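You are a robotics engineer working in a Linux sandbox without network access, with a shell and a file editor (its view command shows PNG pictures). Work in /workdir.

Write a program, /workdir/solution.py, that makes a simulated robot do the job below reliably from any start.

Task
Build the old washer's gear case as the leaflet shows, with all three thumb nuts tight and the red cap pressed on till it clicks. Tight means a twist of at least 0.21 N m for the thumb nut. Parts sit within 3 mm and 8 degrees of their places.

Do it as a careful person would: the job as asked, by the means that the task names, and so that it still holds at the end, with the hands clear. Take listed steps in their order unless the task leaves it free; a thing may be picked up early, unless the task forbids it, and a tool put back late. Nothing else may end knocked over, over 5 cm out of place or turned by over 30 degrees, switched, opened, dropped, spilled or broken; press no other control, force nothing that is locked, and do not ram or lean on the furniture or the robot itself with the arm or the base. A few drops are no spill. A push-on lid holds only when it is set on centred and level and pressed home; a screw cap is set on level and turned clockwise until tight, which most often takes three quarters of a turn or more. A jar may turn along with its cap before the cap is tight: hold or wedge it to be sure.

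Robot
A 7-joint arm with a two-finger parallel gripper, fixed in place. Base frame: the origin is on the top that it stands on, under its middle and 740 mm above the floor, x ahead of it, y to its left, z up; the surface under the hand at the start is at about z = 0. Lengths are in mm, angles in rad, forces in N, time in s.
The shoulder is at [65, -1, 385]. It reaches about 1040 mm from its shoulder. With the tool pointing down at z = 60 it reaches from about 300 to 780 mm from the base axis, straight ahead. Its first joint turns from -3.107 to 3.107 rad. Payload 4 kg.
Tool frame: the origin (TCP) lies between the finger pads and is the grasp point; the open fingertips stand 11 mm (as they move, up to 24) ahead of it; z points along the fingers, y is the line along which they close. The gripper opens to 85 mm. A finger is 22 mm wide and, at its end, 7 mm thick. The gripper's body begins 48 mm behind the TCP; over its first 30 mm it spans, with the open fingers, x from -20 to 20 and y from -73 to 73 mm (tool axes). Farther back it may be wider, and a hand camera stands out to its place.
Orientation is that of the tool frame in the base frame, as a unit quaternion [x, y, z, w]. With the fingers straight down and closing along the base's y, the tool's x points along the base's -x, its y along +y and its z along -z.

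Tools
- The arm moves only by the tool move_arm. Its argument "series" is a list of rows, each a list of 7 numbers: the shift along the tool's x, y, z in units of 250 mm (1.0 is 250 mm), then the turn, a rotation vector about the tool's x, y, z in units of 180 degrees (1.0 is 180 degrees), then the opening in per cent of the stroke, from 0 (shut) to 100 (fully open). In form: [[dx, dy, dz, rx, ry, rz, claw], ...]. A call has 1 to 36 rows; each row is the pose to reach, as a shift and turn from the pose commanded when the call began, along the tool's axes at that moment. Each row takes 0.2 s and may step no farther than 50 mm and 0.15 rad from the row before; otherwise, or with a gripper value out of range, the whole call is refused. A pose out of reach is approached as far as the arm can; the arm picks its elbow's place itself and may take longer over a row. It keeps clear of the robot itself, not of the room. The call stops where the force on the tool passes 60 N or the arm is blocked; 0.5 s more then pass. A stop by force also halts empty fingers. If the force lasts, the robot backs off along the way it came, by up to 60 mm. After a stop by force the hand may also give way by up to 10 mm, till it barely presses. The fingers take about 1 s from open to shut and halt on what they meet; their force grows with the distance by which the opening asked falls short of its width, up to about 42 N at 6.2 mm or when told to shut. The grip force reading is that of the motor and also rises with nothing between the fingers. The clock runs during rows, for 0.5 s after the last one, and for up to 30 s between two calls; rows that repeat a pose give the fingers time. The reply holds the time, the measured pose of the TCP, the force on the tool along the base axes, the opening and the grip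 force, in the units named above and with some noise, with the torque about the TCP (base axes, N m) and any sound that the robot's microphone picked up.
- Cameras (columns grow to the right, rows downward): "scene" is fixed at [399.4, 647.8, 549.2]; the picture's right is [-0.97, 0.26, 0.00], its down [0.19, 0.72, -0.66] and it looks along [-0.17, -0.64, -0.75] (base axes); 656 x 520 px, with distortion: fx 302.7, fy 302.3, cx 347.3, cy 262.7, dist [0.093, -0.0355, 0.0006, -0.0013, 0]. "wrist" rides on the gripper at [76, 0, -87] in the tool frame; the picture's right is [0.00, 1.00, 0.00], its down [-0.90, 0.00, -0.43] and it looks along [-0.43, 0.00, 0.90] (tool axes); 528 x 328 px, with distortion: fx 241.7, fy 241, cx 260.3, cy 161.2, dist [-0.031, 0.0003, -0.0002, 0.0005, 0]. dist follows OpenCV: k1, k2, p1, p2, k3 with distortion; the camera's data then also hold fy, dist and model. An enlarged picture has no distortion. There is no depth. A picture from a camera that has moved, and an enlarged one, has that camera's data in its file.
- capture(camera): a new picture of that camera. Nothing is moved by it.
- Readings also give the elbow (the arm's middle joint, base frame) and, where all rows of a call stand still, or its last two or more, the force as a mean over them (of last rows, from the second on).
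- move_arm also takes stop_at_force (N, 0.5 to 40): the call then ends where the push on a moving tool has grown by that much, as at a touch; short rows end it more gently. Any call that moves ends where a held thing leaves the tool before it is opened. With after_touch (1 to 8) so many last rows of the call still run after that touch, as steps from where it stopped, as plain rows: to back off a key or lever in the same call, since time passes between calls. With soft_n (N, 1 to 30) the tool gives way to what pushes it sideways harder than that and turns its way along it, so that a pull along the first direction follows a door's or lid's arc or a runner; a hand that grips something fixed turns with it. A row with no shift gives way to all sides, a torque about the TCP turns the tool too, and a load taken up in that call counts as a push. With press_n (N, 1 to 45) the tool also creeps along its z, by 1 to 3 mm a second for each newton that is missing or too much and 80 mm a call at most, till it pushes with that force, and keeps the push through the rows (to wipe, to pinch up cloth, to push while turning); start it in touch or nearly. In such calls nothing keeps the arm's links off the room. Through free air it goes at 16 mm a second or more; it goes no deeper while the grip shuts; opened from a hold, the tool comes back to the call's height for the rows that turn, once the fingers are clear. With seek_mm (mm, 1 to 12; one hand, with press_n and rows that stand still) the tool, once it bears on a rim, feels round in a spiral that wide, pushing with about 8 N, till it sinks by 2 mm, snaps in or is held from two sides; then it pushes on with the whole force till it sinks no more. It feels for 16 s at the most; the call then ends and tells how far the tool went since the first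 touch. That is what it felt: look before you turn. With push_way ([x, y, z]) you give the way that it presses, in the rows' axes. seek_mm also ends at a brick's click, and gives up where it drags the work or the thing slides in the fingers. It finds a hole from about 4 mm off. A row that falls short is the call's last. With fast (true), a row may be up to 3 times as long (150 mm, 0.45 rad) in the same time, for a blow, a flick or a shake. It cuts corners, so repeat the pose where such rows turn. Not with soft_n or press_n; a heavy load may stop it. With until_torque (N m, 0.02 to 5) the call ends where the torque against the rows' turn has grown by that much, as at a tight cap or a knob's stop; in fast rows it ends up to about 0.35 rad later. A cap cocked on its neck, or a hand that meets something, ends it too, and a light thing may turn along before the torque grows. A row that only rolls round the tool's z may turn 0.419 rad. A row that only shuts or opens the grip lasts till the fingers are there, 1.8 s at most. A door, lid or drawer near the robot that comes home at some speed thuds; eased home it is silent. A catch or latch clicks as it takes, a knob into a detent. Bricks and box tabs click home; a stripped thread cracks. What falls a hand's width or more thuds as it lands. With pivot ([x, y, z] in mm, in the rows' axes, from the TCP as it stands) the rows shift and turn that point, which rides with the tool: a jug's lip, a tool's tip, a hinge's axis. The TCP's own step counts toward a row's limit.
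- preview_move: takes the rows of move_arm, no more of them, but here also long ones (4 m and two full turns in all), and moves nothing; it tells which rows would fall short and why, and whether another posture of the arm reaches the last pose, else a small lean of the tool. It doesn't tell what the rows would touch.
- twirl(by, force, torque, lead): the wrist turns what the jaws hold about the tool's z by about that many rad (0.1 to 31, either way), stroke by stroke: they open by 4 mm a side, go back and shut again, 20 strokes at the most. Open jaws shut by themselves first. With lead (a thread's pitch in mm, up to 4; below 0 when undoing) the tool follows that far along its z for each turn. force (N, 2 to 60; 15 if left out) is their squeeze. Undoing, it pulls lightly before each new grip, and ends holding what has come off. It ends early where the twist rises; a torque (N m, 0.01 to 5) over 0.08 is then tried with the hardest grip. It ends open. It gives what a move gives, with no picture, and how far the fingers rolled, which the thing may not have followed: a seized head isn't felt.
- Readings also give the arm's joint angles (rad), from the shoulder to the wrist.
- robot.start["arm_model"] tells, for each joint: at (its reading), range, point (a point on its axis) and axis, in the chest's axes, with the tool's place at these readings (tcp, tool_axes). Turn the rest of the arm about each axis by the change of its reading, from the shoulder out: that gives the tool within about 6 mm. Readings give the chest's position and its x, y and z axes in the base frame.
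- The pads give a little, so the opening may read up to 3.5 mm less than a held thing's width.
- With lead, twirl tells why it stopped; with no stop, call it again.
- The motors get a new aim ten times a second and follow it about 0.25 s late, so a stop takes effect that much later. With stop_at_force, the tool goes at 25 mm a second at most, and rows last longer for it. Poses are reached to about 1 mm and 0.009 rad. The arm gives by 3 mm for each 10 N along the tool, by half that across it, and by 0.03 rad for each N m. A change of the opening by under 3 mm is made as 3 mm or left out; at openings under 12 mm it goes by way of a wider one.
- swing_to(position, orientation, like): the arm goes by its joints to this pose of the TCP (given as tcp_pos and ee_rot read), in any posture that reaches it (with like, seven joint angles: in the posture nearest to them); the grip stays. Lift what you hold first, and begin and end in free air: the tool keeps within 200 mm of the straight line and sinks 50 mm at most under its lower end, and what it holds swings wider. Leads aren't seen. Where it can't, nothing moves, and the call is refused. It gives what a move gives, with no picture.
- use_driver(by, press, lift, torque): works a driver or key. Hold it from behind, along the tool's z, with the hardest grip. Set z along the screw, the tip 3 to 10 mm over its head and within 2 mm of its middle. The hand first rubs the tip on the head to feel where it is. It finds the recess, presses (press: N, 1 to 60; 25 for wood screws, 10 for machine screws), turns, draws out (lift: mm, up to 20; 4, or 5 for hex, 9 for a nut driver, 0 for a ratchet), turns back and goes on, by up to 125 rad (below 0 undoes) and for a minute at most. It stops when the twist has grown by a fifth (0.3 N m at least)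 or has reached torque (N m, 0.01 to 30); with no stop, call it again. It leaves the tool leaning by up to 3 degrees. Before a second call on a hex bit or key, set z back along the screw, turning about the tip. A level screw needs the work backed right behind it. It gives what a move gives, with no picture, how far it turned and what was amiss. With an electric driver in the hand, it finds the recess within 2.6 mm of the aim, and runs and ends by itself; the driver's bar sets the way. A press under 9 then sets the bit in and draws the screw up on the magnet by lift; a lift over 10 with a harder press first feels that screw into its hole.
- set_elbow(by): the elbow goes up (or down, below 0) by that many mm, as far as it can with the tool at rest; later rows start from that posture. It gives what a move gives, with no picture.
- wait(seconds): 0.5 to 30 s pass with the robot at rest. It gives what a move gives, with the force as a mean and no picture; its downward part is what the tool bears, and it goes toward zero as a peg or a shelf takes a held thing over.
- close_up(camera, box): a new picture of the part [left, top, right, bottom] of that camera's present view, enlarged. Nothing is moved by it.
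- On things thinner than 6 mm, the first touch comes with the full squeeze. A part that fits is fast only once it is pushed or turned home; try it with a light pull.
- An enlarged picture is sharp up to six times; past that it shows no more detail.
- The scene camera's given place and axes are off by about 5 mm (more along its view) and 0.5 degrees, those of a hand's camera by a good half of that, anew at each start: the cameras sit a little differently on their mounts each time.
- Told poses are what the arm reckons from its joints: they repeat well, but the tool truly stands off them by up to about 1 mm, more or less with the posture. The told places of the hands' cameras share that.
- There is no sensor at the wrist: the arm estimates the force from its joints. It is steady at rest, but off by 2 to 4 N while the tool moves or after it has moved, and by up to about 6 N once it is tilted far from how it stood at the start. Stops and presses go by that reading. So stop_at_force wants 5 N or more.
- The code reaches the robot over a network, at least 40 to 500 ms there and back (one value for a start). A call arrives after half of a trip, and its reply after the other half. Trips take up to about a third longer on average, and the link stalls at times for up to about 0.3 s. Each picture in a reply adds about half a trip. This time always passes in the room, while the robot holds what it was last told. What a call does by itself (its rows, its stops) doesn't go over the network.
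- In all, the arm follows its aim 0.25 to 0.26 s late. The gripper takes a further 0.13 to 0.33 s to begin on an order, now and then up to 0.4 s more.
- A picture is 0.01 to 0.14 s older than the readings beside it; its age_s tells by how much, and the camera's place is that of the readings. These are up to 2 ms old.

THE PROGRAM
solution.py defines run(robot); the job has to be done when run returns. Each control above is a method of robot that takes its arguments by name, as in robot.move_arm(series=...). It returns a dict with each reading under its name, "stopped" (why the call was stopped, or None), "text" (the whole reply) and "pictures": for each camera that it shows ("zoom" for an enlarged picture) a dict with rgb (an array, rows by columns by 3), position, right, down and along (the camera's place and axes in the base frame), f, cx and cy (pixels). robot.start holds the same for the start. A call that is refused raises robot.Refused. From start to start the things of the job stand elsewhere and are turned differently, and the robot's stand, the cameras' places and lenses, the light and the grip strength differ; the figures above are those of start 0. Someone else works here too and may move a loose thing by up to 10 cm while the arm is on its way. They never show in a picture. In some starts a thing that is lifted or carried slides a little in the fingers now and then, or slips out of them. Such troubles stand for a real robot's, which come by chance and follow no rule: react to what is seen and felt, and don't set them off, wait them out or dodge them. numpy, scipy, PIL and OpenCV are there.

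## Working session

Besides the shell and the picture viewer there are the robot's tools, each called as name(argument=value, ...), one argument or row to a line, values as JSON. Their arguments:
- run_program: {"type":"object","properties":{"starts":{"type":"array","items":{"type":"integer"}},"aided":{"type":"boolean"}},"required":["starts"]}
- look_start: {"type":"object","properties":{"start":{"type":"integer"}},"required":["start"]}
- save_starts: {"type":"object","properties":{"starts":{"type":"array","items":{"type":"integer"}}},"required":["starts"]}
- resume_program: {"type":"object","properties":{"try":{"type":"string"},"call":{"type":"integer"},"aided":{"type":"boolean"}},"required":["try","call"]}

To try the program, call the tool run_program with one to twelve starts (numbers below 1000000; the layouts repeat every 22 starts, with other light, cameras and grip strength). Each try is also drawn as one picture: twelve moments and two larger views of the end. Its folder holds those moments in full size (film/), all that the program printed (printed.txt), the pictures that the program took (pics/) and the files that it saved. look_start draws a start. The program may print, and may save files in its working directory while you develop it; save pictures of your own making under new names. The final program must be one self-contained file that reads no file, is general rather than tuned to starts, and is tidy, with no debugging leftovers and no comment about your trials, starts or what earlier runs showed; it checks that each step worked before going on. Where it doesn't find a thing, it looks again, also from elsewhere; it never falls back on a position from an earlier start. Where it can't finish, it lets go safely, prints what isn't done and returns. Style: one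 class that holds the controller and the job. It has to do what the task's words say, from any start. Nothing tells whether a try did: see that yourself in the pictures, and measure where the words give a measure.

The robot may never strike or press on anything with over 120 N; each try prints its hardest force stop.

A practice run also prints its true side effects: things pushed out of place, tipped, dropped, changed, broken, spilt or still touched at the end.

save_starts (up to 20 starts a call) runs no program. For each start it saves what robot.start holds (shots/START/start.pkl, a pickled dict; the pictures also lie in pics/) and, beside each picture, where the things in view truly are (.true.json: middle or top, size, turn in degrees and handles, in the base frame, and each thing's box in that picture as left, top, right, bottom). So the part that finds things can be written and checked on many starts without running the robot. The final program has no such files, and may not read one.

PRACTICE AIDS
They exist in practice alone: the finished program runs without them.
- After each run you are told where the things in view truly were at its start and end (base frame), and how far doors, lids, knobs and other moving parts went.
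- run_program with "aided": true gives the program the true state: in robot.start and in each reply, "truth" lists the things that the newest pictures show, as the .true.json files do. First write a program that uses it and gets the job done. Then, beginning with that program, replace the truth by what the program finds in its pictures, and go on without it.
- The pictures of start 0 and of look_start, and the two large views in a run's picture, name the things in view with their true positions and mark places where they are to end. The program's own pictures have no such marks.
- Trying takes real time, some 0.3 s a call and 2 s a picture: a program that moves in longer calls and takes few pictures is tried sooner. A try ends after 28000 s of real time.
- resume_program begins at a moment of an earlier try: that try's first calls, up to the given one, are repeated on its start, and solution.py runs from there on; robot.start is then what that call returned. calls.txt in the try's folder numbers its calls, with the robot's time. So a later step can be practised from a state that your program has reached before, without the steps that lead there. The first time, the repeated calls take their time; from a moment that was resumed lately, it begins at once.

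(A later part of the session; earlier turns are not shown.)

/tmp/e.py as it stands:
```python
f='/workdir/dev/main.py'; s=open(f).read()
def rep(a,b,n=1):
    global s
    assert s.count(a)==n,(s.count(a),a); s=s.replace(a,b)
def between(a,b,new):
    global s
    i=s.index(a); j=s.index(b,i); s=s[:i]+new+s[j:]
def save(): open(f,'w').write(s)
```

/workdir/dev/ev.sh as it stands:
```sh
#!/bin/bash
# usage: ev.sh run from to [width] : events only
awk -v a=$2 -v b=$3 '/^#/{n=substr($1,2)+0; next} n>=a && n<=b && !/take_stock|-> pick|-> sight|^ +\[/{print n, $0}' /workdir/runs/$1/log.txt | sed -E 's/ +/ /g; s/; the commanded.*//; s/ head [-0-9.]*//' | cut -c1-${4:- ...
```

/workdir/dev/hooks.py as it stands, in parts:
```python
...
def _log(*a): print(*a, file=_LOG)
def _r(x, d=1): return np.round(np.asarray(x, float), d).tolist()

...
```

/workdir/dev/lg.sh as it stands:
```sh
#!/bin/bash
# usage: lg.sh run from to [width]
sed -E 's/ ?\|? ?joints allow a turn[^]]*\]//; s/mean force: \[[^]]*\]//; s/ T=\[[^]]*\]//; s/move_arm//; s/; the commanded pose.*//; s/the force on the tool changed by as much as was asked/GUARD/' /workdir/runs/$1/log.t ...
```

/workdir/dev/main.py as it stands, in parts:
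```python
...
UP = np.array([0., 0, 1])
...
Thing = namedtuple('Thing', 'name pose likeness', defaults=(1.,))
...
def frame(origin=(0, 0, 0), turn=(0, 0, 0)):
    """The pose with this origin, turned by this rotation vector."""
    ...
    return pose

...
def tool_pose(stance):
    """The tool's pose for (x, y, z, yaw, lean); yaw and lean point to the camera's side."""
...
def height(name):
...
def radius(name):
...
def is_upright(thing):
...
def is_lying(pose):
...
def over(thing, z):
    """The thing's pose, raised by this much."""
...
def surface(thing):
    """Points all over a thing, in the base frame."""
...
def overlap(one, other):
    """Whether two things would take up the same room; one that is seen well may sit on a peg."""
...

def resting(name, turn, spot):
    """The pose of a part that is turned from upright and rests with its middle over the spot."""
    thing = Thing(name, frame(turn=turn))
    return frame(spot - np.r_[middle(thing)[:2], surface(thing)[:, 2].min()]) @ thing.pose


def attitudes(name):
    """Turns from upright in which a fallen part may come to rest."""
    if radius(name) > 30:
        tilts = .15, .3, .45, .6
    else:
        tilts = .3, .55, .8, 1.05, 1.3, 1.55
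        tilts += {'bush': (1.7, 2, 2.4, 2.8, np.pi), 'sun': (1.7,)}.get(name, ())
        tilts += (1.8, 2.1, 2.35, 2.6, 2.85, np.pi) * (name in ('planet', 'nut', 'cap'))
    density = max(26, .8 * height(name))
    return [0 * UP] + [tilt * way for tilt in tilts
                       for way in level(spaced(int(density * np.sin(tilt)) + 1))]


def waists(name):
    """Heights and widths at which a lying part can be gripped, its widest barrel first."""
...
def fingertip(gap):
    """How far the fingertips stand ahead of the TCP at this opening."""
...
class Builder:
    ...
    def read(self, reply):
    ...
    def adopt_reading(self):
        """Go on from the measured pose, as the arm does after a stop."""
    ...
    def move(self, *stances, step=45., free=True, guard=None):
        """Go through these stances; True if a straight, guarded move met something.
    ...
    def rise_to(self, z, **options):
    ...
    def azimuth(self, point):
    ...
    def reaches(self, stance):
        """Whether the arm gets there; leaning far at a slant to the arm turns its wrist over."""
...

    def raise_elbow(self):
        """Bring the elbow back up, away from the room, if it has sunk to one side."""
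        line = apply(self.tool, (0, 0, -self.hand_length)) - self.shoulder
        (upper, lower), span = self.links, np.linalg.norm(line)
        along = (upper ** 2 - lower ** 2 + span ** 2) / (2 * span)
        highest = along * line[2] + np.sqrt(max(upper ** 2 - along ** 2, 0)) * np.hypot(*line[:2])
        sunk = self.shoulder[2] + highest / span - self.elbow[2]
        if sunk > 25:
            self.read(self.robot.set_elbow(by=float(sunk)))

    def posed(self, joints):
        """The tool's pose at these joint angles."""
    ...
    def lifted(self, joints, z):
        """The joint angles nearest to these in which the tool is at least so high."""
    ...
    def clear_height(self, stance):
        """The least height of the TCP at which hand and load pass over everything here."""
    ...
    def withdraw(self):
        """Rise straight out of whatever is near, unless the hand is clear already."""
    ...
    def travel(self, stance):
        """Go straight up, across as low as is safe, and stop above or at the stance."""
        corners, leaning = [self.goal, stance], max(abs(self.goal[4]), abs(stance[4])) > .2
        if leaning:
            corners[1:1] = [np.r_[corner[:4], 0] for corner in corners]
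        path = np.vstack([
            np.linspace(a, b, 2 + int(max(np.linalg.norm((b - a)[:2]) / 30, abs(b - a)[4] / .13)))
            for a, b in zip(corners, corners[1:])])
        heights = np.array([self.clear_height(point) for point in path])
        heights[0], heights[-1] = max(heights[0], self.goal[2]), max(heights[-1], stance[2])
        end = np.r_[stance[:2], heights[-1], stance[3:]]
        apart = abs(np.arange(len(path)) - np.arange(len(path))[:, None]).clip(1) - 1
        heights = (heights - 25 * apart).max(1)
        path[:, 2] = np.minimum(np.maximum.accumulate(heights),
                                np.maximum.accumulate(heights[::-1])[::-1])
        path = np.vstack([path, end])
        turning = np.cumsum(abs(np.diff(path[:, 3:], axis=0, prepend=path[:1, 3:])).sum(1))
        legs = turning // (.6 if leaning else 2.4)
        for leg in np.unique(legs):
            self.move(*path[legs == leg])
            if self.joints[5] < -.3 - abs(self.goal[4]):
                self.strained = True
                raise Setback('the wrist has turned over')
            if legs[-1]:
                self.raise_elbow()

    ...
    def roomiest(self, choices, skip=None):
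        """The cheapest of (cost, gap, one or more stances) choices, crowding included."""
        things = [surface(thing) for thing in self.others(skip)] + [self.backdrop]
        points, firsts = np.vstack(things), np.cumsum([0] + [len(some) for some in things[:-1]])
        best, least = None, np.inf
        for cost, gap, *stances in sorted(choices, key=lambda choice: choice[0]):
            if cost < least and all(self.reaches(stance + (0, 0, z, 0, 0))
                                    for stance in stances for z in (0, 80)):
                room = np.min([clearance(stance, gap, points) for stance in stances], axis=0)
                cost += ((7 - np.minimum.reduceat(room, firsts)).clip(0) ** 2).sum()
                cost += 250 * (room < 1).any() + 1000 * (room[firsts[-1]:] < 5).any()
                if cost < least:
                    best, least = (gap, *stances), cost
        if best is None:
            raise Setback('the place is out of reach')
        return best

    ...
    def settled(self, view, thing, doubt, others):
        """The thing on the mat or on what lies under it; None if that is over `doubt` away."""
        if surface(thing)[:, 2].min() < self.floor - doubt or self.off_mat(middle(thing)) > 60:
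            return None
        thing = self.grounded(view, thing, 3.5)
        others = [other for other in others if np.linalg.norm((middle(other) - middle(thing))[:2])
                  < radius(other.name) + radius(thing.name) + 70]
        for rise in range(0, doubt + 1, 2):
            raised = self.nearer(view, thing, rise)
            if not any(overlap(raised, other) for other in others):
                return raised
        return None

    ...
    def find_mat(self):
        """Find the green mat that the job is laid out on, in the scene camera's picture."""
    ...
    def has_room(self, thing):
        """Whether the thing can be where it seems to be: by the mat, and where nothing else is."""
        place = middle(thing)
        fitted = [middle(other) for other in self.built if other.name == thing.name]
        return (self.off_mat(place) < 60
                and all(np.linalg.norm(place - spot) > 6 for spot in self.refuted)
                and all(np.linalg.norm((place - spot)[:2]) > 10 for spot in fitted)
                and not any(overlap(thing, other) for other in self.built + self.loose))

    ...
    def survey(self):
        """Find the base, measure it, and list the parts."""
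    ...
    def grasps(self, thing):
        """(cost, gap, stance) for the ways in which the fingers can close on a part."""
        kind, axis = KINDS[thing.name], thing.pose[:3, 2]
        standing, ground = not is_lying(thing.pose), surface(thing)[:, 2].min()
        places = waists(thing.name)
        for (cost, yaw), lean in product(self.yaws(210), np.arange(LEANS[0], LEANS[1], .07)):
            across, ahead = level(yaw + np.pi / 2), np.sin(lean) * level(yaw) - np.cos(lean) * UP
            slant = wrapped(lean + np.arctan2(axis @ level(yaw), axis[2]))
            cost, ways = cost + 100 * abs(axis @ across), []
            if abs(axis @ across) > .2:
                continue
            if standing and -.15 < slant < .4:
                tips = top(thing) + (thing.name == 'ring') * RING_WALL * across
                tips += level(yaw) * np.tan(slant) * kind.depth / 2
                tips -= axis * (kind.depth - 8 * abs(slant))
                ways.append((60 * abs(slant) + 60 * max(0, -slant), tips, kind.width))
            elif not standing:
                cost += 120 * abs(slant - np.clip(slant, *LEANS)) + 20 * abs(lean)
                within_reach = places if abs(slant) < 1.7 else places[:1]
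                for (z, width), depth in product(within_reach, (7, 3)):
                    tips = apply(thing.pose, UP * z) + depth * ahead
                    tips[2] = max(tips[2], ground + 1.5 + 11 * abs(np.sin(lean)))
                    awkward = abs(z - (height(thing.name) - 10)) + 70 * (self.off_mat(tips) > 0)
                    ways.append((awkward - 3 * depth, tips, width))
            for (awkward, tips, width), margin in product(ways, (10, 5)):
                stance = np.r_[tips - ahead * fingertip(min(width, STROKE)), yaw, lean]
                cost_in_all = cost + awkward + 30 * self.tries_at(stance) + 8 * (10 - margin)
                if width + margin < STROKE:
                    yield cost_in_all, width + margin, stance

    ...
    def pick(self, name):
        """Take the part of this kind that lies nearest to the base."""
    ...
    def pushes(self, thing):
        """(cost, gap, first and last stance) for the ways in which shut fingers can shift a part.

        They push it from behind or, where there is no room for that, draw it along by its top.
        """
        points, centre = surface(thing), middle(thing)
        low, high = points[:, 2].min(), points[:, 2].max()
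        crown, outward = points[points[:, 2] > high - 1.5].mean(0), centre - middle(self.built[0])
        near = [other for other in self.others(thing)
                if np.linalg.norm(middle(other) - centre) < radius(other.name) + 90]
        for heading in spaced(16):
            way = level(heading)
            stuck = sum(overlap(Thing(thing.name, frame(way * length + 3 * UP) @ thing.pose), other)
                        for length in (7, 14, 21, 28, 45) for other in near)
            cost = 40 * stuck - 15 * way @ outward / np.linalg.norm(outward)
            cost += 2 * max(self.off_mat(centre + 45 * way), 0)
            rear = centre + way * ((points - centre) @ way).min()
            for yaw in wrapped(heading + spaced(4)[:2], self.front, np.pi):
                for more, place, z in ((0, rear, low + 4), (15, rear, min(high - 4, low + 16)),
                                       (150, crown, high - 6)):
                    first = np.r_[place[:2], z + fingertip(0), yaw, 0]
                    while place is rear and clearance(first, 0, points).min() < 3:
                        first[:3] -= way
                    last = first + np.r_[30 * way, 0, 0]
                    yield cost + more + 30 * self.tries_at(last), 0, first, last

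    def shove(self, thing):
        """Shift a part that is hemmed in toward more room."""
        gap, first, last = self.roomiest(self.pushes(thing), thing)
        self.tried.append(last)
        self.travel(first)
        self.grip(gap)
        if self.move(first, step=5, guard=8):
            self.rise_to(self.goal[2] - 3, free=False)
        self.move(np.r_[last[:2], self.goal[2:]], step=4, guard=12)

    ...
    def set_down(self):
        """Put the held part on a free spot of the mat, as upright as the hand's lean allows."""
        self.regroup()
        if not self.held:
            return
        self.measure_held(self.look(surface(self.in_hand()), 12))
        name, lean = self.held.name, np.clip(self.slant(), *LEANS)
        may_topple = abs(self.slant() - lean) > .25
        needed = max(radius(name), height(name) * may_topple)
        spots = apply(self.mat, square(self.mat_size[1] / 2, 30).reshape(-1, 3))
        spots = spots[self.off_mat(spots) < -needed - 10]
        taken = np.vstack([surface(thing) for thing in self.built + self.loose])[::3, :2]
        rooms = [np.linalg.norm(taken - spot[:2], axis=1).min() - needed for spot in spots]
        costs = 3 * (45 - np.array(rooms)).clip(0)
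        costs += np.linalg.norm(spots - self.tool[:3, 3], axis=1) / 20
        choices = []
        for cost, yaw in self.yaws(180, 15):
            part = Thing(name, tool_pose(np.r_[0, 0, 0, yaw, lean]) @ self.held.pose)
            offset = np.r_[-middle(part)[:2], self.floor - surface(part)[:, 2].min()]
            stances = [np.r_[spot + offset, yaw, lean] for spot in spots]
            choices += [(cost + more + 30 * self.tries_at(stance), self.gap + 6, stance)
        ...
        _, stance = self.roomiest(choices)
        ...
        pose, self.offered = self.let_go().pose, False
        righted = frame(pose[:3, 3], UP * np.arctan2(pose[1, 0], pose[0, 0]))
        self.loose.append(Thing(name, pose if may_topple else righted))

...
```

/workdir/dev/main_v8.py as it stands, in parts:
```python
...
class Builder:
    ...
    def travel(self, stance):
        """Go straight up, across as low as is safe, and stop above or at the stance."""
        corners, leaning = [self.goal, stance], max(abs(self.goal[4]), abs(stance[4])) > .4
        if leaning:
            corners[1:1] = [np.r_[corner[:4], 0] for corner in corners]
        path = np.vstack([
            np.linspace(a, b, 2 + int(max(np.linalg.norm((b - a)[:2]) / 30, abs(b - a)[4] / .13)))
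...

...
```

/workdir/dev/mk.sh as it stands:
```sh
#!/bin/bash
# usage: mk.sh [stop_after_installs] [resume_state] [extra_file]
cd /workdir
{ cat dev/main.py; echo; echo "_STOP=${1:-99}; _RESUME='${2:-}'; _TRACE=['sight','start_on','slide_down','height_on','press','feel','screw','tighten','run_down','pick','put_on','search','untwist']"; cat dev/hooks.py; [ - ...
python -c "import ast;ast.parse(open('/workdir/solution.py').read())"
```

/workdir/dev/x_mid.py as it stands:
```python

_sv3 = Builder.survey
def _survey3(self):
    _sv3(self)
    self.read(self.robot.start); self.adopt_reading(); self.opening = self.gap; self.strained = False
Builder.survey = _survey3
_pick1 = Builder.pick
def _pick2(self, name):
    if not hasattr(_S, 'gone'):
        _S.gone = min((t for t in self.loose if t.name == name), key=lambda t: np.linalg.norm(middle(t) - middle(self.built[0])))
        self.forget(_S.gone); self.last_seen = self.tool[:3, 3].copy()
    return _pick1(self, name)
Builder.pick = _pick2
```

```bash
cd /workdir; export OMP_NUM_THREADS=1 OPENBLAS_NUM_THREADS=1; for d in runs/033*; do tail -1 $d/log.txt | sed 's/.*real=//' | tr '\n' ' '; done; echo; dev/lg.sh 033_start11015 26 110 140 | grep -e shove -e '-> locate' -e 'pick<_pick' | head -32; grep 'look<locate' runs/033_start11015/log.txt | head -3 | cut -c1-20;  dev/ev.sh 033_start11001 0 2000 170 | awk '/DD ring/{f=1} f' | grep -v 'fit ' | head -14; dev/ev.sh 033_start11008 0 2000 170 | awk '/DD cover/{f=1} f' | grep -e locate -e '!!' | head -24
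```

```text
4170 3482 3765 2879 3937 3695 3869 3360 3304 1612 2848 2681 
  -> locate bearing 365,355,28 0.43 ax[-0.18, 0.47, 0.86] => bearing 363,359,22 0.45
  -> locate bearing 363,359,22 0.45 => bearing 363,359,22 0.44
#35 t=86 r=8 [16] pick<_pick {'stop_at_force': 10} p=[363.0, 359.0, 79.9] F=[-2.0, 0.2, 2.7] gap=36.5 gf=0.1 j7=0.08 stopped in row 12: GUAR
  -> locate bearing 363,359,22 0.44 => bearing 363,359,23 0.45
#40 t=98 r=7 [16] pick<_pick {'stop_at_force': 10} p=[362.6, 359.3, 80.0] F=[0.2, -1.3, 2.8] gap=36.5 gf=0.0 j7=-0.30 stopped in row 12: GUA
  -> locate bearing 363,359,23 0.45 => bearing 363,359,22 0.44
#44 t=108 r=6 [12] travel<shove  p=[351.1, 330.9, 128.0] F=[-0.5, -0.1, 0.4] gap=32.3 gf=0.1 j7=1.33 
#45 t=109 r=2 [1] grip<shove  p=[351.3, 331.0, 128.1] F=[-0.5, -0.1, 0.4] gap=0.0 gf=26.1 j7=1.33 
#46 t=113 r=10 [16] shove<pick {'stop_at_force': 8} p=[351.3, 331.1, 61.1] F=[0.6, 0.7, 2.1] gap=0.0 gf=25.7 j7=1.24 stopped in row 16: GUAR
#47 t=114 r=5 [1] shove<pick  p=[351.3, 331.1, 61.0] F=[-0.5, -1.1, 7.8] gap=0.0 gf=21.8 j7=1.24 
#48 t=115 r=8 [8] shove<pick {'stop_at_force': 12} p=[351.8, 331.6, 61.3] F=[-0.6, 0.1, 1.8] gap=0.0 gf=25.3 j7=1.25 stopped in row 3: GUARD
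  -> locate bearing 363,357,23 0.49 ax[0.01, 0.28, 0.96] => bearing 363,359,22 0.46
  -> locate bearing 363,359,22 0.46 => bearing 363,359,22 0.45
#57 t=150 r=8 [17] pick<_pick {'stop_at_force': 10} p=[363.6, 358.6, 66.1] F=[-0.9, -0.6, 1.3] gap=36.0 gf=0.4 j7=-1.13 stopped in row 16: G
  -> locate bearing 363,359,22 0.45 => bearing 363,359,22 0.44
#63 t=166 r=7 [17] pick<_pick {'stop_at_force': 10} p=[360.1, 355.8, 80.1] F=[-1.3, 1.9, 4.3] gap=36.0 gf=0.0 j7=-0.17 stopped in row 13: GU
  -> locate bearing 363,359,22 0.44 => bearing 363,359,22 0.44
#68 t=176 r=6 [6] travel<shove  p=[353.4, 334.3, 128.1] F=[-2.0, 0.8, 0.8] gap=32.0 gf=0.1 j7=0.09 
#69 t=178 r=2 [1] grip<shove  p=[353.4, 334.3, 128.1] F=[-2.1, 0.5, 0.7] gap=0.0 gf=25.9 j7=0.09 
#70 t=181 r=8 [16] shove<pick {'stop_at_force': 8} p=[352.9, 334.2, 67.1] F=[-2.3, -0.7, 2.2] gap=0.0 gf=25.7 j7=0.06 stopped in row 15: GUA
#71 t=182 r=4 [1] shove<pick  p=[353.0, 334.3, 67.0] F=[-3.3, -2.1, 7.8] gap=0.0 gf=25.5 j7=0.06 
#72 t=183 r=8 [8] shove<pick {'stop_at_force': 12} p=[355.2, 338.0, 67.1] F=[-1.1, 2.5, 1.2] gap=0.0 gf=25.8 j7=0.06 stopped in row 4: GUARD
  -> locate bearing 363,357,23 0.46 ax[0.01, 0.29, 0.96] => bearing 363,359,22 0.45
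  -> locate bearing 363,359,22 0.45 => bearing 363,359,22 0.46
#82 t=219 r=9 [17] pick<_pick {'stop_at_force': 10} p=[359.5, 361.2, 67.7] F=[-1.3, -0.4, 3.5] gap=36.0 gf=0.1 j7=-1.25 stopped in row 15: G
  -> locate bearing 363,359,22 0.46 => bearing 363,359,22 0.45
#88 t=236 r=8 [16] pick<_pick {'stop_at_force': 10} p=[363.2, 360.0, 66.0] F=[-0.3, 0.6, 3.7] gap=36.0 gf=0.5 j7=1.23 stopped in row 15: GUA
  -> locate bearing 363,359,22 0.45 => bearing 363,359,22 0.44
#92 t=245 r=5 [6] travel<shove  p=[334.6, 347.6, 116.6] F=[0.6, 0.3, 2.2] gap=32.0 gf=0.2 j7=0.61 
#93 t=246 r=2 [1] grip<shove  p=[334.9, 347.6, 117.1] F=[0.2, 1.0, 2.2] gap=0.0 gf=25.1 j7=0.62 
#94 t=250 r=9 [14] shove<pick {'stop_at_force': 8} p=[335.3, 348.0, 61.0] F=[-0.9, 0.3, 1.9] gap=0.0 gf=25.9 j7=0.57 stopped in row 14: GUAR
#95 t=250 r=5 [1] shove<pick  p=[335.5, 347.9, 60.9] F=[-1.6, -1.1, 8.0] gap=0.0 gf=25.5 j7=0.56 
#22 t=44 close_up lo
#31 t=73 close_up lo
#33 t=77 close_up lo
415 DD ring [496.0, 313.0, 86.0] [352.0, 345.0, 193.0]
419 -> fallen 419 [352.0, 345.0, 8.0] ring 400,342,41 0.52 ax[0.58, -0.06, 0.82]
419 -> fallen 419 [351.0, 345.0, 33.0] ring 344,371,54 0.23 ax[0.4, -0.01, 0.92]; ring 396,341,42 0.38 ax[0.6, 0.04, 0.8]
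419 -> fallen 419 [351.0, 345.0, 66.0] ring 357,385,95 0.20 ax[-0.24, -0.47, 0.85]; ring 337,379,92 0.23 ax[0.56, -0.25, 0.79]
422 -> locate ring 337,379,92 0.23 ax[0.56, -0.25, 0.79] => None
425 -> locate ring 357,385,95 0.20 ax[-0.24, -0.47, 0.85] => None
427 -> fallen 427 [352.0, 345.0, 8.0] ring 400,342,41 0.36 ax[0.58, -0.06, 0.81]
427 -> fallen 427 [351.0, 345.0, 33.0] ring 377,354,41 0.15 ax[-0.21, 0.02, 0.98]; ring 365,353,20 0.17 ax[-0.15, 0.03, 0.99]
427 -> fallen 427 [351.0, 345.0, 66.0] 
429 -> fallen 429 [351.0, 345.0, 8.0] ring 401,342,41 0.34 ax[0.57, -0.05, 0.82]
429 -> fallen 429 [351.0, 345.0, 33.0] ring 338,353,70 0.26 ax[-0.52, 0.25, 0.82]; ring 342,366,47 0.17 ax[-0.22, -0.31, 0.93]
429 -> fallen 429 [351.0, 345.0, 66.0] ring 338,365,49 0.16 ax[0.09, -0.23, 0.97]
431 -> fallen 431 [103.0, 356.0, 8.0] 
433 -> fallen 433 [356.0, 356.0, 8.0] ring 400,342,41 0.52 ax[0.57, -0.06, 0.82]; ring 421,323,23 0.15 ax[0.26, 0.08, 0.96]
419 -> locate cover 355,377,109 0.17 ax[0.13, 0.52, 0.84] => None
426 -> locate cover 288,331,55 0.30 ax[-0.67, -0.38, 0.63] => None
433 -> locate cover 369,369,108 0.17 ax[0.44, -0.05, 0.89] => None
435 !! search: Setback it was not found
435 !! pick: Setback it was not found
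444 -> locate cover 289,333,59 0.18 ax[-0.62, -0.37, 0.69] => None
450 -> locate cover 288,331,54 0.33 ax[-0.67, -0.38, 0.64] => cover 288,331,54 0.39 ax[-0.67, -0.38, 0.64]
452 -> locate cover 288,331,54 0.39 ax[-0.67, -0.38, 0.64] => cover 288,331,54 0.41 ax[-0.67, -0.38, 0.64]
454 !! pick: Setback the fingers met something beside it
457 -> locate cover 288,331,54 0.41 ax[-0.67, -0.38, 0.64] => cover 288,331,54 0.41 ax[-0.67, -0.38, 0.64]
461 !! pick: Setback the fingers met something beside it
465 -> locate cover 288,331,54 0.41 ax[-0.67, -0.38, 0.64] => cover 288,331,54 0.41 ax[-0.66, -0.38, 0.64]
470 !! pick: Setback it had to be pushed to where there is more room
475 -> locate cover 288,331,54 0.30 ax[-0.66, -0.39, 0.64] => cover 288,331,54 0.40 ax[-0.66, -0.38, 0.64]
477 -> locate cover 288,331,54 0.40 ax[-0.66, -0.38, 0.64] => cover 288,331,54 0.42 ax[-0.66, -0.38, 0.64]
480 !! pick: Setback the fingers met something beside it
484 -> locate cover 288,331,54 0.42 ax[-0.66, -0.38, 0.64] => cover 288,330,54 0.41 ax[-0.66, -0.38, 0.64]
488 !! pick: Setback the fingers met something beside it
492 -> locate cover 288,330,54 0.41 ax[-0.66, -0.38, 0.64] => cover 288,331,54 0.43 ax[-0.66, -0.38, 0.64]
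497 !! pick: Setback it had to be pushed to where there is more room
502 -> locate cover 289,330,54 0.32 ax[-0.66, -0.39, 0.64] => cover 288,331,54 0.39 ax[-0.66, -0.38, 0.64]
504 -> locate cover 288,331,54 0.39 ax[-0.66, -0.38, 0.64] => cover 288,331,54 0.41 ax[-0.66, -0.38, 0.64]
509 !! pick: Setback the fingers met something beside it
513 -> locate cover 288,331,54 0.41 ax[-0.66, -0.38, 0.64] => cover 288,331,54 0.41 ax[-0.66, -0.38, 0.64]
```

```bash
cd /workdir; export OMP_NUM_THREADS=1 OPENBLAS_NUM_THREADS=1; python dev/vs.py 3 440 033_start11015:33 033_start11001:419,429 033_start11008:452,426,444
```

```text
(no output)
```

View /tmp/a.png

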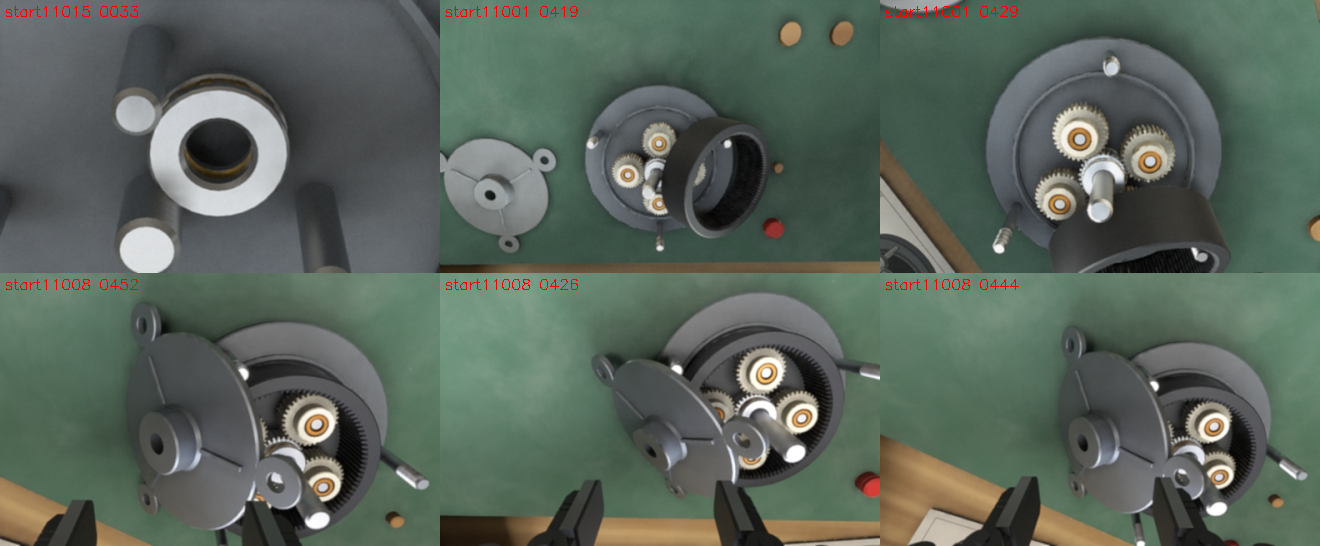

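```bash
cd /workdir; python - <<'E'
exec(open('/tmp/e.py').read())
rep("""abs(stance[4])) > .2
        if leaning:
            corners[1:1] = [np.r_[corner[:4], 0] for corner in corners]
""","""abs(stance[4])) > .4
        if leaning:
            corners[1:1] = [self.righted(corner) for corner in corners]
""")
rep("""    def raise_elbow(self):""",'''    def righted(self, stance):
        """The stance with the hand as upright as the arm's reach allows a little above it."""
        leans = (lean for lean in np.arange(6) * .07
                 if self.reaches(np.r_[stance[:2], self.floor + 120, stance[3], lean]))
        return np.r_[stance[:4], next(leans, 0)]

    def raise_elbow(self):''')
rep("""        righted = frame(pose[:3, 3], UP * np.arctan2(pose[1, 0], pose[0, 0]))
        self.loose.append(Thing(name, pose if may_topple else righted))""","""        standing = frame(pose[:3, 3], UP * np.arctan2(pose[1, 0], pose[0, 0]))
        self.loose.append(Thing(name, pose if may_topple else standing))""")
rep("""                cost += 250 * (room < 1).any() + 1000 * (room[firsts[-1]:] < 5).any()
""","""                cost += 250 * (room < 1).any() + 3 * (room < 1).sum()
                cost += 3000 * (room[firsts[-1]:] < 5).any()
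""")
rep("""def resting(name""",'''def fits_among(thing, others):
    """Whether a thing can be where it is seen; a large one that is seen well is believed."""
    return (radius(thing.name) > 30 and thing.likeness > .35 and not is_upright(thing)
            or not any(overlap(thing, other) for other in others))


def resting(name''')
rep("if not any(overlap(raised, other) for other in others):","if fits_among(raised, others):")
rep("and not any(overlap(thing, other) for other in self.built + self.loose))","and fits_among(thing, self.built + self.loose))")
rep("        tilts = .15, .3, .45, .6\n","        tilts = .15, .3, .45, .6, .8\n")
rep("""        standing, ground = not is_lying(thing.pose), surface(thing)[:, 2].min()
        places = waists(thing.name)
""","""        standing = radius(thing.name) > 30 or not is_lying(thing.pose)
        places, ground = waists(thing.name), surface(thing)[:, 2].min()
""")
rep("if standing and -.15 < slant < .4:","if standing and abs(slant) < .4:")
rep("""                ways.append((60 * abs(slant) + 60 * max(0, -slant), tips, kind.width))""",
"""                ways.append((60 * max(slant, -2 * slant) + 100 * (slant < -.15), tips, kind.width))""")
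rep("(150, crown, high - 6)):","(120, crown, high)):")
rep("""        if self.move(first, step=5, guard=8):
""","""        on_top = first[2] - fingertip(gap) > surface(thing)[:, 2].max() - 1
        if self.rise_to(first[2] - 6 * on_top, step=5, guard=8):
""")
save()
E
cat > dev/x_cam.py <<'E'

def _bld3(self):
    self.find_mat(); self.floor = 8.
    self.move(np.r_[self.goal[:2], self.aloft, self.goal[3:]], np.r_[self.mat[:2, 3], self.aloft, self.front, 0]); self.raise_elbow()
    cam = np.array(self.robot.start['pictures']['scene']['position']); _log('CAM', cam)
    for dz in (-150, -250):
        rel = np.linalg.inv(self.aim) @ tool_pose(np.r_[cam + UP * dz, self.front, 0])
        r = self.robot._robot.preview_move(series=[[*(rel[:3, 3] / 250).tolist(), 0, 0, 0, 100]]); _log('PREVIEW', r['text'][:300])
    def go(q):
        q = np.array(q); pose = self.posed(q)
        try:
            self.read(self.robot._robot.swing_to(position=pose[:3, 3].tolist(), like=q.tolist(), orientation=Rotation.from_matrix(pose[:3, :3]).as_quat().tolist()))
            _log('  ok', _r(q, 2), '->', _r(self.joints, 2), _r(self.tool[:3, 3], 0), 'cam', round(np.linalg.norm(pose[:3, 3] - cam)))
        except self.robot.Refused as e: _log('  no', _r(q, 2), _r(pose[:3, 3], 0), 'cam', round(np.linalg.norm(pose[:3, 3] - cam)), e)
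    for q in ([0.79, 0.37, -0.13, 1.54, -0.48, 0.83, 0.93], [0.72, 0.36, -0.27, 1.59, -0.97, 0.43, 1.16], [0.65, 0.34, -0.40, 1.63, -1.45, 0.02, 1.39], [0.57, 0.32, -0.54, 1.67, -1.94, -0.37, 1.62]): go(q)
Builder.build = _bld3
Builder.finish = lambda self: None
E
dev/mk.sh 99 "" dev/x_cam.py
```

```text
(no output)
```

run_program(
  starts=[11018,11008,11001],
)

```text
start 11018: the program ran to its end; ended at 14 s after 7 calls; force stops 0; side effects: none; picture: runs/034_start11018/film.png
truly, at the start (base frame, mm): thrust bearing middle [478.0, 472.0, 20.0], turned -180.0 degrees; thrust bearing middle [528.0, 472.0, 20.0], turned -180.0 degrees; flanged bush middle [485.0, 415.0, 26.0], turned -180.0 degrees; planet gear middle [215.0, 465.0, 21.0], turned -180.0 degrees; flanged bush middle [540.0, 415.0, 26.0], turned -180.0 degrees; planet gear middle [153.0, 465.0, 21.0], turned -180.0 degrees; flanged bush middle [595.0, 415.0, 26.0], turned -180.0 degrees; planet gear middle [91.0, 465.0, 21.0], turned -180.0 degrees; flanged bush middle [650.0, 415.0, 26.0], turned -180.0 degrees; planet gear middle [29.0, 465.0, 21.0], turned -180.0 degrees; sun gear shaft middle [485.0, 340.0, 51.0], turned -180.0 degrees; ring gear middle [615.0, 298.0, 27.0], turned -180.0 degrees; gear case cover middle [160.0, 303.0, 19.0], turned 180.0 degrees; shaft seal middle [25.0, 270.0, 20.0], turned -180.0 degrees; belt pulley middle [28.0, 345.0, 16.0], turned -180.0 degrees; thumb nut middle [585.0, 472.0, 16.0], turned -180.0 degrees
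truly, at the end (base frame, mm): thrust bearing middle [478.0, 472.0, 20.0], turned -180.0 degrees; thrust bearing middle [528.0, 472.0, 20.0], turned -180.0 degrees; flanged bush middle [485.0, 415.0, 26.0], turned -180.0 degrees; planet gear middle [215.0, 465.0, 21.0], turned -180.0 degrees; flanged bush middle [540.0, 415.0, 26.0], turned -180.0 degrees; planet gear middle [153.0, 465.0, 21.0], turned -180.0 degrees; flanged bush middle [595.0, 415.0, 26.0], turned -180.0 degrees; planet gear middle [91.0, 465.0, 21.0], turned -180.0 degrees; flanged bush middle [650.0, 415.0, 26.0], turned -180.0 degrees; planet gear middle [29.0, 465.0, 21.0], turned -180.0 degrees; sun gear shaft middle [485.0, 340.0, 51.0], turned -180.0 degrees; ring gear middle [615.0, 298.0, 27.0], turned -180.0 degrees; gear case cover middle [160.0, 303.0, 19.0], turned 180.0 degrees; shaft seal middle [25.0, 270.0, 20.0], turned -180.0 degrees; belt pulley middle [28.0, 345.0, 16.0], turned -180.0 degrees; thumb nut middle [585.0, 472.0, 16.0], turned -180.0 degrees
The gear case is built: the thumb nuts are tight and the cap has clicked.

start 11008: the program ran to its end; ended at 12 s after 7 calls; force stops 0; side effects: none; picture: runs/034_start11008/film.png
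truly, at the start (base frame, mm): thrust bearing middle [478.0, 472.0, 20.0], turned -180.0 degrees; thrust bearing middle [528.0, 472.0, 20.0], turned -180.0 degrees; flanged bush middle [485.0, 415.0, 26.0], turned -180.0 degrees; planet gear middle [215.0, 465.0, 21.0], turned -180.0 degrees; flanged bush middle [540.0, 415.0, 26.0], turned -180.0 degrees; planet gear middle [153.0, 465.0, 21.0], turned -180.0 degrees; flanged bush middle [595.0, 415.0, 26.0], turned -180.0 degrees; planet gear middle [91.0, 465.0, 21.0], turned -180.0 degrees; flanged bush middle [650.0, 415.0, 26.0], turned -180.0 degrees; planet gear middle [29.0, 465.0, 21.0], turned -180.0 degrees; sun gear shaft middle [485.0, 340.0, 51.0], turned -180.0 degrees; ring gear middle [615.0, 298.0, 27.0], turned -180.0 degrees; gear case cover middle [160.0, 303.0, 19.0], turned 180.0 degrees; shaft seal middle [25.0, 270.0, 20.0], turned -180.0 degrees; belt pulley middle [28.0, 345.0, 16.0], turned -180.0 degrees; thumb nut middle [585.0, 472.0, 16.0], turned -180.0 degrees
truly, at the end (base frame, mm): thrust bearing middle [478.0, 472.0, 20.0], turned -180.0 degrees; thrust bearing middle [528.0, 472.0, 20.0], turned -180.0 degrees; flanged bush middle [485.0, 415.0, 26.0], turned -180.0 degrees; planet gear middle [215.0, 465.0, 21.0], turned -180.0 degrees; flanged bush middle [540.0, 415.0, 26.0], turned -180.0 degrees; planet gear middle [153.0, 465.0, 21.0], turned -180.0 degrees; flanged bush middle [595.0, 415.0, 26.0], turned -180.0 degrees; planet gear middle [91.0, 465.0, 21.0], turned -180.0 degrees; flanged bush middle [650.0, 415.0, 26.0], turned -180.0 degrees; planet gear middle [29.0, 465.0, 21.0], turned -180.0 degrees; sun gear shaft middle [485.0, 340.0, 51.0], turned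 -180.0 degrees; ring gear middle [615.0, 298.0, 27.0], turned -180.0 degrees; gear case cover middle [160.0, 303.0, 19.0], turned 180.0 degrees; shaft seal middle [25.0, 270.0, 20.0], turned -180.0 degrees; belt pulley middle [28.0, 345.0, 16.0], turned -180.0 degrees; thumb nut middle [585.0, 472.0, 16.0], turned -180.0 degrees
The gear case is built: the thumb nuts are tight and the cap has clicked.

start 11001: the program ran to its end; ended at 14 s after 7 calls; force stops 0; side effects: none; picture: runs/034_start11001/film.png
truly, at the start (base frame, mm): thrust bearing middle [478.0, 472.0, 20.0], turned -180.0 degrees; thrust bearing middle [528.0, 472.0, 20.0], turned -180.0 degrees; flanged bush middle [485.0, 415.0, 26.0], turned -180.0 degrees; planet gear middle [215.0, 465.0, 21.0], turned -180.0 degrees; flanged bush middle [540.0, 415.0, 26.0], turned -180.0 degrees; planet gear middle [153.0, 465.0, 21.0], turned -180.0 degrees; flanged bush middle [595.0, 415.0, 26.0], turned -180.0 degrees; planet gear middle [91.0, 465.0, 21.0], turned -180.0 degrees; flanged bush middle [650.0, 415.0, 26.0], turned -180.0 degrees; planet gear middle [29.0, 465.0, 21.0], turned -180.0 degrees; sun gear shaft middle [485.0, 340.0, 51.0], turned -180.0 degrees; ring gear middle [615.0, 298.0, 27.0], turned -180.0 degrees; gear case cover middle [160.0, 303.0, 19.0], turned 180.0 degrees; shaft seal middle [25.0, 270.0, 20.0], turned -180.0 degrees; belt pulley middle [28.0, 345.0, 16.0], turned -180.0 degrees; thumb nut middle [585.0, 472.0, 16.0], turned -180.0 degrees
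truly, at the end (base frame, mm): thrust bearing middle [478.0, 472.0, 20.0], turned -180.0 degrees; thrust bearing middle [528.0, 472.0, 20.0], turned -180.0 degrees; flanged bush middle [485.0, 415.0, 26.0], turned -180.0 degrees; planet gear middle [215.0, 465.0, 21.0], turned -180.0 degrees; flanged bush middle [540.0, 415.0, 26.0], turned -180.0 degrees; planet gear middle [153.0, 465.0, 21.0], turned -180.0 degrees; flanged bush middle [595.0, 415.0, 26.0], turned -180.0 degrees; planet gear middle [91.0, 465.0, 21.0], turned -180.0 degrees; flanged bush middle [650.0, 415.0, 26.0], turned -180.0 degrees; planet gear middle [29.0, 465.0, 21.0], turned -180.0 degrees; sun gear shaft middle [485.0, 340.0, 51.0], turned -180.0 degrees; ring gear middle [615.0, 298.0, 27.0], turned -180.0 degrees; gear case cover middle [160.0, 303.0, 19.0], turned 180.0 degrees; shaft seal middle [25.0, 270.0, 20.0], turned -180.0 degrees; belt pulley middle [28.0, 345.0, 16.0], turned -180.0 degrees; thumb nut middle [585.0, 472.0, 16.0], turned -180.0 degrees
The gear case is built: the thumb nuts are tight and the cap has clicked.
```

```bash
cd /workdir; for d in runs/034*; do echo $d; grep -v '^#' $d/log.txt | cut -c1-260; done
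```

```text
runs/034_start11001
CAM [221.3 648.1 549.2]
PREVIEW would fall short: row 1 (row 1: joint 4 at its end (1 is at the shoulder); short by 10.0 mm and 0.0 rad; no clear posture reaches the last pose from here; it does with the tool turned by [0.262, 0.0, 0.0] rad about the base axes)
PREVIEW every row is in reach
  ok [0.79, 0.37, -0.13, 1.54, -0.48, 0.83, 0.93] -> [0.76, 0.37, -0.18, 1.54, -0.45, 0.82, 0.9] [330.0, 520.0, 419.0] cam 212
  ok [0.72, 0.36, -0.27, 1.59, -0.97, 0.43, 1.16] -> [0.7, 0.36, -0.3, 1.59, -0.95, 0.43, 1.14] [357.0, 609.0, 510.0] cam 147
  ok [0.65, 0.34, -0.4, 1.63, -1.45, 0.02, 1.39] -> [0.63, 0.34, -0.42, 1.63, -1.34, 0.01, 1.28] [436.0, 598.0, 558.0] cam 221
  ok [0.57, 0.32, -0.54, 1.67, -1.94, -0.37, 1.62] -> [0.55, 0.32, -0.57, 1.67, -1.9, -0.38, 1.59] [475.0, 522.0, 514.0] cam 285
== end at call 1 t=4 real=18
runs/034_start11008
CAM [399.8 647.6 549.2]
PREVIEW would fall short: row 1 (row 1: joint 4 at its end (1 is at the shoulder); short by 72.0 mm and 0.0 rad; no clear posture reaches the last pose from here; it does with the tool turned by [0.524, 0.0, 0.0] rad about the base axes)
PREVIEW would fall short: row 1 (row 1: joint 4 at its end (1 is at the shoulder); short by 34.0 mm and 0.0 rad; no clear posture reaches the last pose from here; it does with the tool turned by [0.524, 0.0, 0.0] rad about the base axes)
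  ok [0.79, 0.37, -0.13, 1.54, -0.48, 0.83, 0.93] -> [0.78, 0.37, -0.15, 1.53, -0.46, 0.83, 0.92] [330.0, 521.0, 419.0] cam 195
  ok [0.72, 0.36, -0.27, 1.59, -0.97, 0.43, 1.16] -> [0.69, 0.36, -0.32, 1.59, -0.94, 0.41, 1.14] [357.0, 609.0, 509.0] cam 70
  ok [0.65, 0.34, -0.4, 1.63, -1.45, 0.02, 1.39] -> [0.64, 0.34, -0.41, 1.63, -1.33, 0.02, 1.27] [437.0, 598.0, 558.0] cam 62
  ok [0.57, 0.32, -0.54, 1.67, -1.94, -0.37, 1.62] -> [0.55, 0.32, -0.56, 1.67, -1.91, -0.37, 1.59] [475.0, 523.0, 514.0] cam 150
== end at call 1 t=4 real=16
runs/034_start11018
CAM [399.7 647.6 549.3]
PREVIEW would fall short: row 1 (row 1: joint 4 at its end (1 is at the shoulder); short by 72.0 mm and 0.0 rad; no clear posture reaches the last pose from here; it does with the tool turned by [0.524, 0.0, 0.0] rad about the base axes)
PREVIEW would fall short: row 1 (row 1: joint 4 at its end (1 is at the shoulder); short by 34.0 mm and 0.0 rad; no clear posture reaches the last pose from here; it does with the tool turned by [0.524, 0.0, 0.0] rad about the base axes)
  ok [0.79, 0.37, -0.13, 1.54, -0.48, 0.83, 0.93] -> [0.76, 0.37, -0.18, 1.54, -0.46, 0.82, 0.91] [330.0, 521.0, 420.0] cam 195
  ok [0.72, 0.36, -0.27, 1.59, -0.97, 0.43, 1.16] -> [0.68, 0.36, -0.33, 1.59, -0.93, 0.41, 1.13] [357.0, 608.0, 509.0] cam 70
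  ok [0.65, 0.34, -0.4, 1.63, -1.45, 0.02, 1.39] -> [0.65, 0.34, -0.4, 1.63, -1.32, 0.02, 1.26] [436.0, 599.0, 557.0] cam 62
  ok [0.57, 0.32, -0.54, 1.67, -1.94, -0.37, 1.62] -> [0.55, 0.32, -0.57, 1.67, -1.93, -0.38, 1.61] [475.0, 522.0, 515.0] cam 150
== end at call 1 t=4 real=17
```

```bash
cd /workdir; python - <<'E'
exec(open('/tmp/e.py').read())
between("    def lifted(self, joints, z):","    def clear_height(",'''    def swing(self, target, z):
        """Go toward these joint angles in short swings, in which the tool keeps near a height."""
        low, high = np.transpose(self.robot.start['arm_model']['range']) + [[.1], [-.1]]
        for near in np.linspace(self.joints, target, int(abs(target - self.joints).max() / .5) + 2):
            wanted = np.clip(z, self.tool[2, 3] - 100, self.tool[2, 3] + 100)
            joints = least_squares(lambda x: np.r_[x - near, (self.posed(x)[2, 3] - wanted) / 20],
                                   near.clip(low, high), bounds=(low, high)).x
            pose = self.posed(joints)
            with suppress(self.robot.Refused):
                self.read(self.robot.swing_to(
                    position=pose[:3, 3].tolist(), like=joints.tolist(),
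                    orientation=Rotation.from_matrix(pose[:3, :3]).as_quat().tolist()))
        self.adopt_reading()

    def untwist(self):
        """Bring the arm high over the mat, with its elbow up and its wrist not turned over."""
        home = tool_pose(np.r_[self.mat[:2, 3], self.aloft, self.front, 0])
        plain = least_squares(
            lambda x: np.r_[((self.posed(x) - home) / (1, 1, 1, 300)).ravel(), x[2], x[4]],
            (self.azimuth(home[:3, 3]), .5, 0, 1.5, 0, 1, 0)).x
        with suppress(Setback):
            self.rise_to(self.aloft)
        for z in (0, -90, 120):
            self.swing(plain, self.aloft + z)
            self.strained = abs(self.joints - plain).max() > .5
            if not self.strained:
                break

''')
save()
E
cat > dev/x_cam.py <<'E'

def _bld3(self):
    self.survey(); self.pick('cover'); self.withdraw(); self.untwist()
    cam = np.array(self.robot.start['pictures']['scene']['position']); _log('CAM', cam)
    def go(q):
        q = np.array(q); pose = self.posed(q)
        try:
            self.read(self.robot._robot.swing_to(position=pose[:3, 3].tolist(), like=q.tolist(), orientation=Rotation.from_matrix(pose[:3, :3]).as_quat().tolist()))
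            _log('Q ok', _r(q, 2), '->', _r(self.joints, 2), _r(self.tool[:3, 3], 0), 'cam', round(np.linalg.norm(pose[:3, 3] - cam)))
        except self.robot.Refused as e: _log('Q no', _r(q, 2), _r(pose[:3, 3], 0), 'cam', round(np.linalg.norm(pose[:3, 3] - cam)), e)
    for q in ([0.43, 0.29, -0.81, 1.76, -2.91, -1.18, 2.08], [1.2, 0.4, 0.6, 1.6, 2.8, -1.2, -2.2]):
        self.swing(np.array(q), self.aloft); _log('Q twisted', _r(self.joints, 2), _r(self.tool[:3, 3], 0))
        self.untwist(); _log('Q plain', _r(self.joints, 2), _r(self.goal, 2), self.gap)
    qs = [[0.79, 0.37, -0.13, 1.54, -0.48, 0.83, 0.93], [0.72, 0.36, -0.27, 1.59, -0.97, 0.43, 1.16], [0.65, 0.34, -0.40, 1.63, -1.45, 0.02, 1.39], [0.57, 0.32, -0.54, 1.67, -1.94, -0.37, 1.62]]
    for q in qs + [qs[2], qs[3]]: go(q)
    self.adopt_reading(); self.untwist(); _log('Q plain', _r(self.joints, 2), _r(self.goal, 2), self.gap)
    raise RuntimeError('probe only')
Builder.build = _bld3
E
dev/mk.sh 99 "" dev/x_cam.py
```

```text
(no output)
```

run_program(
  starts=[11018],
)

```text
start 11018: the program ran to its end; ended at 148 s after 74 calls; force stops 0; side effects: none; picture: runs/035_start11018/film.png
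truly, at the start (base frame, mm): thrust bearing middle [478.0, 472.0, 20.0], turned -180.0 degrees; thrust bearing middle [528.0, 472.0, 20.0], turned -180.0 degrees; flanged bush middle [485.0, 415.0, 26.0], turned -180.0 degrees; planet gear middle [215.0, 465.0, 21.0], turned -180.0 degrees; flanged bush middle [540.0, 415.0, 26.0], turned -180.0 degrees; planet gear middle [153.0, 465.0, 21.0], turned -180.0 degrees; flanged bush middle [595.0, 415.0, 26.0], turned -180.0 degrees; planet gear middle [91.0, 465.0, 21.0], turned -180.0 degrees; flanged bush middle [650.0, 415.0, 26.0], turned -180.0 degrees; planet gear middle [29.0, 465.0, 21.0], turned -180.0 degrees; sun gear shaft middle [485.0, 340.0, 51.0], turned -180.0 degrees; ring gear middle [615.0, 298.0, 27.0], turned -180.0 degrees; gear case cover middle [160.0, 303.0, 19.0], turned 180.0 degrees; shaft seal middle [25.0, 270.0, 20.0], turned -180.0 degrees; belt pulley middle [28.0, 345.0, 16.0], turned -180.0 degrees; thumb nut middle [585.0, 472.0, 16.0], turned -180.0 degrees
truly, at the end (base frame, mm): thrust bearing middle [478.0, 472.0, 20.0], turned -180.0 degrees; thrust bearing middle [528.0, 472.0, 20.0], turned -180.0 degrees; flanged bush middle [485.0, 415.0, 26.0], turned -180.0 degrees; planet gear middle [215.0, 465.0, 21.0], turned -180.0 degrees; flanged bush middle [540.0, 415.0, 26.0], turned -180.0 degrees; planet gear middle [153.0, 465.0, 21.0], turned -180.0 degrees; flanged bush middle [595.0, 415.0, 26.0], turned -180.0 degrees; planet gear middle [91.0, 465.0, 21.0], turned -180.0 degrees; flanged bush middle [650.0, 415.0, 26.0], turned -180.0 degrees; planet gear middle [29.0, 465.0, 21.0], turned -180.0 degrees; sun gear shaft middle [485.0, 340.0, 51.0], turned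 -180.0 degrees; ring gear middle [615.0, 298.0, 27.0], turned -180.0 degrees; gear case cover middle [284.0, 305.0, 42.0], turned -176.0 degrees; shaft seal middle [25.0, 270.0, 20.0], turned -180.0 degrees; belt pulley middle [28.0, 345.0, 16.0], turned -180.0 degrees; thumb nut middle [585.0, 472.0, 16.0], turned -180.0 degrees
Not finished: probe only. Still to be fitted: 2 bearing, 4 bush, 4 planet, 1 sun, 1 ring, 1 cover, 3 nut, 1 seal, 1 pulley, 1 cap.
```

```bash
cd /workdir; for d in runs/035*; do echo $d; grep -e '^Q' -e REFUSED $d/log.txt | sed -E "s/([0-9]\.[0-9]{2})[0-9]+/\1/g; s/, 'orientation'[^}]*//; s/\{'series.*//"| cut -c1-200; done;  dev/mk.sh 1 /workdir/runs/033_start11015/state01.pk dev/x_mid.py; dev/lg.sh 033_start11015 25 29 140 | grep '^#'
```

```text
runs/035_start11018
Q twisted [0.4, 0.3, -0.86, 1.76, -2.89, -1.18, 2.06] [241.0, 325.0, 361.0]
Q plain [0.88, 0.39, 0.02, 1.51, -0.01, 1.24, 0.71] [356.3, 351.5, 361.7, 1.57, 0.0] 0.0
Q twisted [1.22, 0.39, 0.63, 1.59, 2.79, -1.2, -2.2] [366.0, 344.0, 361.0]
Q plain [0.85, 0.4, -0.03, 1.51, 0.01, 1.24, 0.69] [355.9, 351.8, 361.3, 1.57, 0.0] 0.0
Q ok [0.79, 0.37, -0.13, 1.54, -0.48, 0.83, 0.93] -> [0.74, 0.38, -0.2, 1.54, -0.44, 0.82, 0.9] [330.0, 521.0, 419.0] cam 195
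Q ok [0.72, 0.36, -0.27, 1.59, -0.97, 0.43, 1.16] -> [0.69, 0.36, -0.31, 1.58, -0.93, 0.42, 1.13] [357.0, 608.0, 510.0] cam 70
Q ok [0.65, 0.34, -0.4, 1.63, -1.45, 0.02, 1.39] -> [0.66, 0.34, -0.39, 1.63, -1.28, 0.02, 1.22] [436.0, 598.0, 558.0] cam 62
Q ok [0.57, 0.32, -0.54, 1.67, -1.94, -0.37, 1.62] -> [0.55, 0.32, -0.57, 1.67, -1.93, -0.38, 1.62] [474.0, 522.0, 514.0] cam 150
Q ok [0.65, 0.34, -0.4, 1.63, -1.45, 0.02, 1.39] -> [0.64, 0.34, -0.42, 1.63, -1.48, 0.01, 1.43] [436.0, 598.0, 557.0] cam 62
Q ok [0.57, 0.32, -0.54, 1.67, -1.94, -0.37, 1.62] -> [0.55, 0.32, -0.57, 1.67, -1.94, -0.38, 1.62] [475.0, 522.0, 514.0] cam 150
REFUSED move_arm row 1 steps farther than a row can; nothing moved 
Q plain [0.87, 0.39, 0.01, 1.51, -0.0, 1.24, 0.71] [355.8, 351.9, 361.7, 1.57, 0.0] 0.0
#25 t=52 r=6 [1] grip<pick  p=[478.3, 471.8, 41.1] F=[-0.5, 1.4, 2.3] gap=25.9 gf=31.7 j7=0.59 
#26 t=55 r=7 [11] travel<sight  p=[350.0, 345.3, 132.0] F=[0.8, 1.3, 1.1] gap=0.0 gf=15.8 j7=0.48 stopped in row 11: the held thing left the
#27 t=56 r=1 [1] grip<regroup  p=[349.9, 345.2, 131.9] F=[1.0, 1.0, 1.0] gap=0.0 gf=25.8 j7=0.48 
#28 t=57 r=2 [6] travel<overview  p=[349.2, 365.0, 292.5] F=[1.1, -0.5, 0.0] gap=85.1 gf=0.1 j7=0.52 
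```

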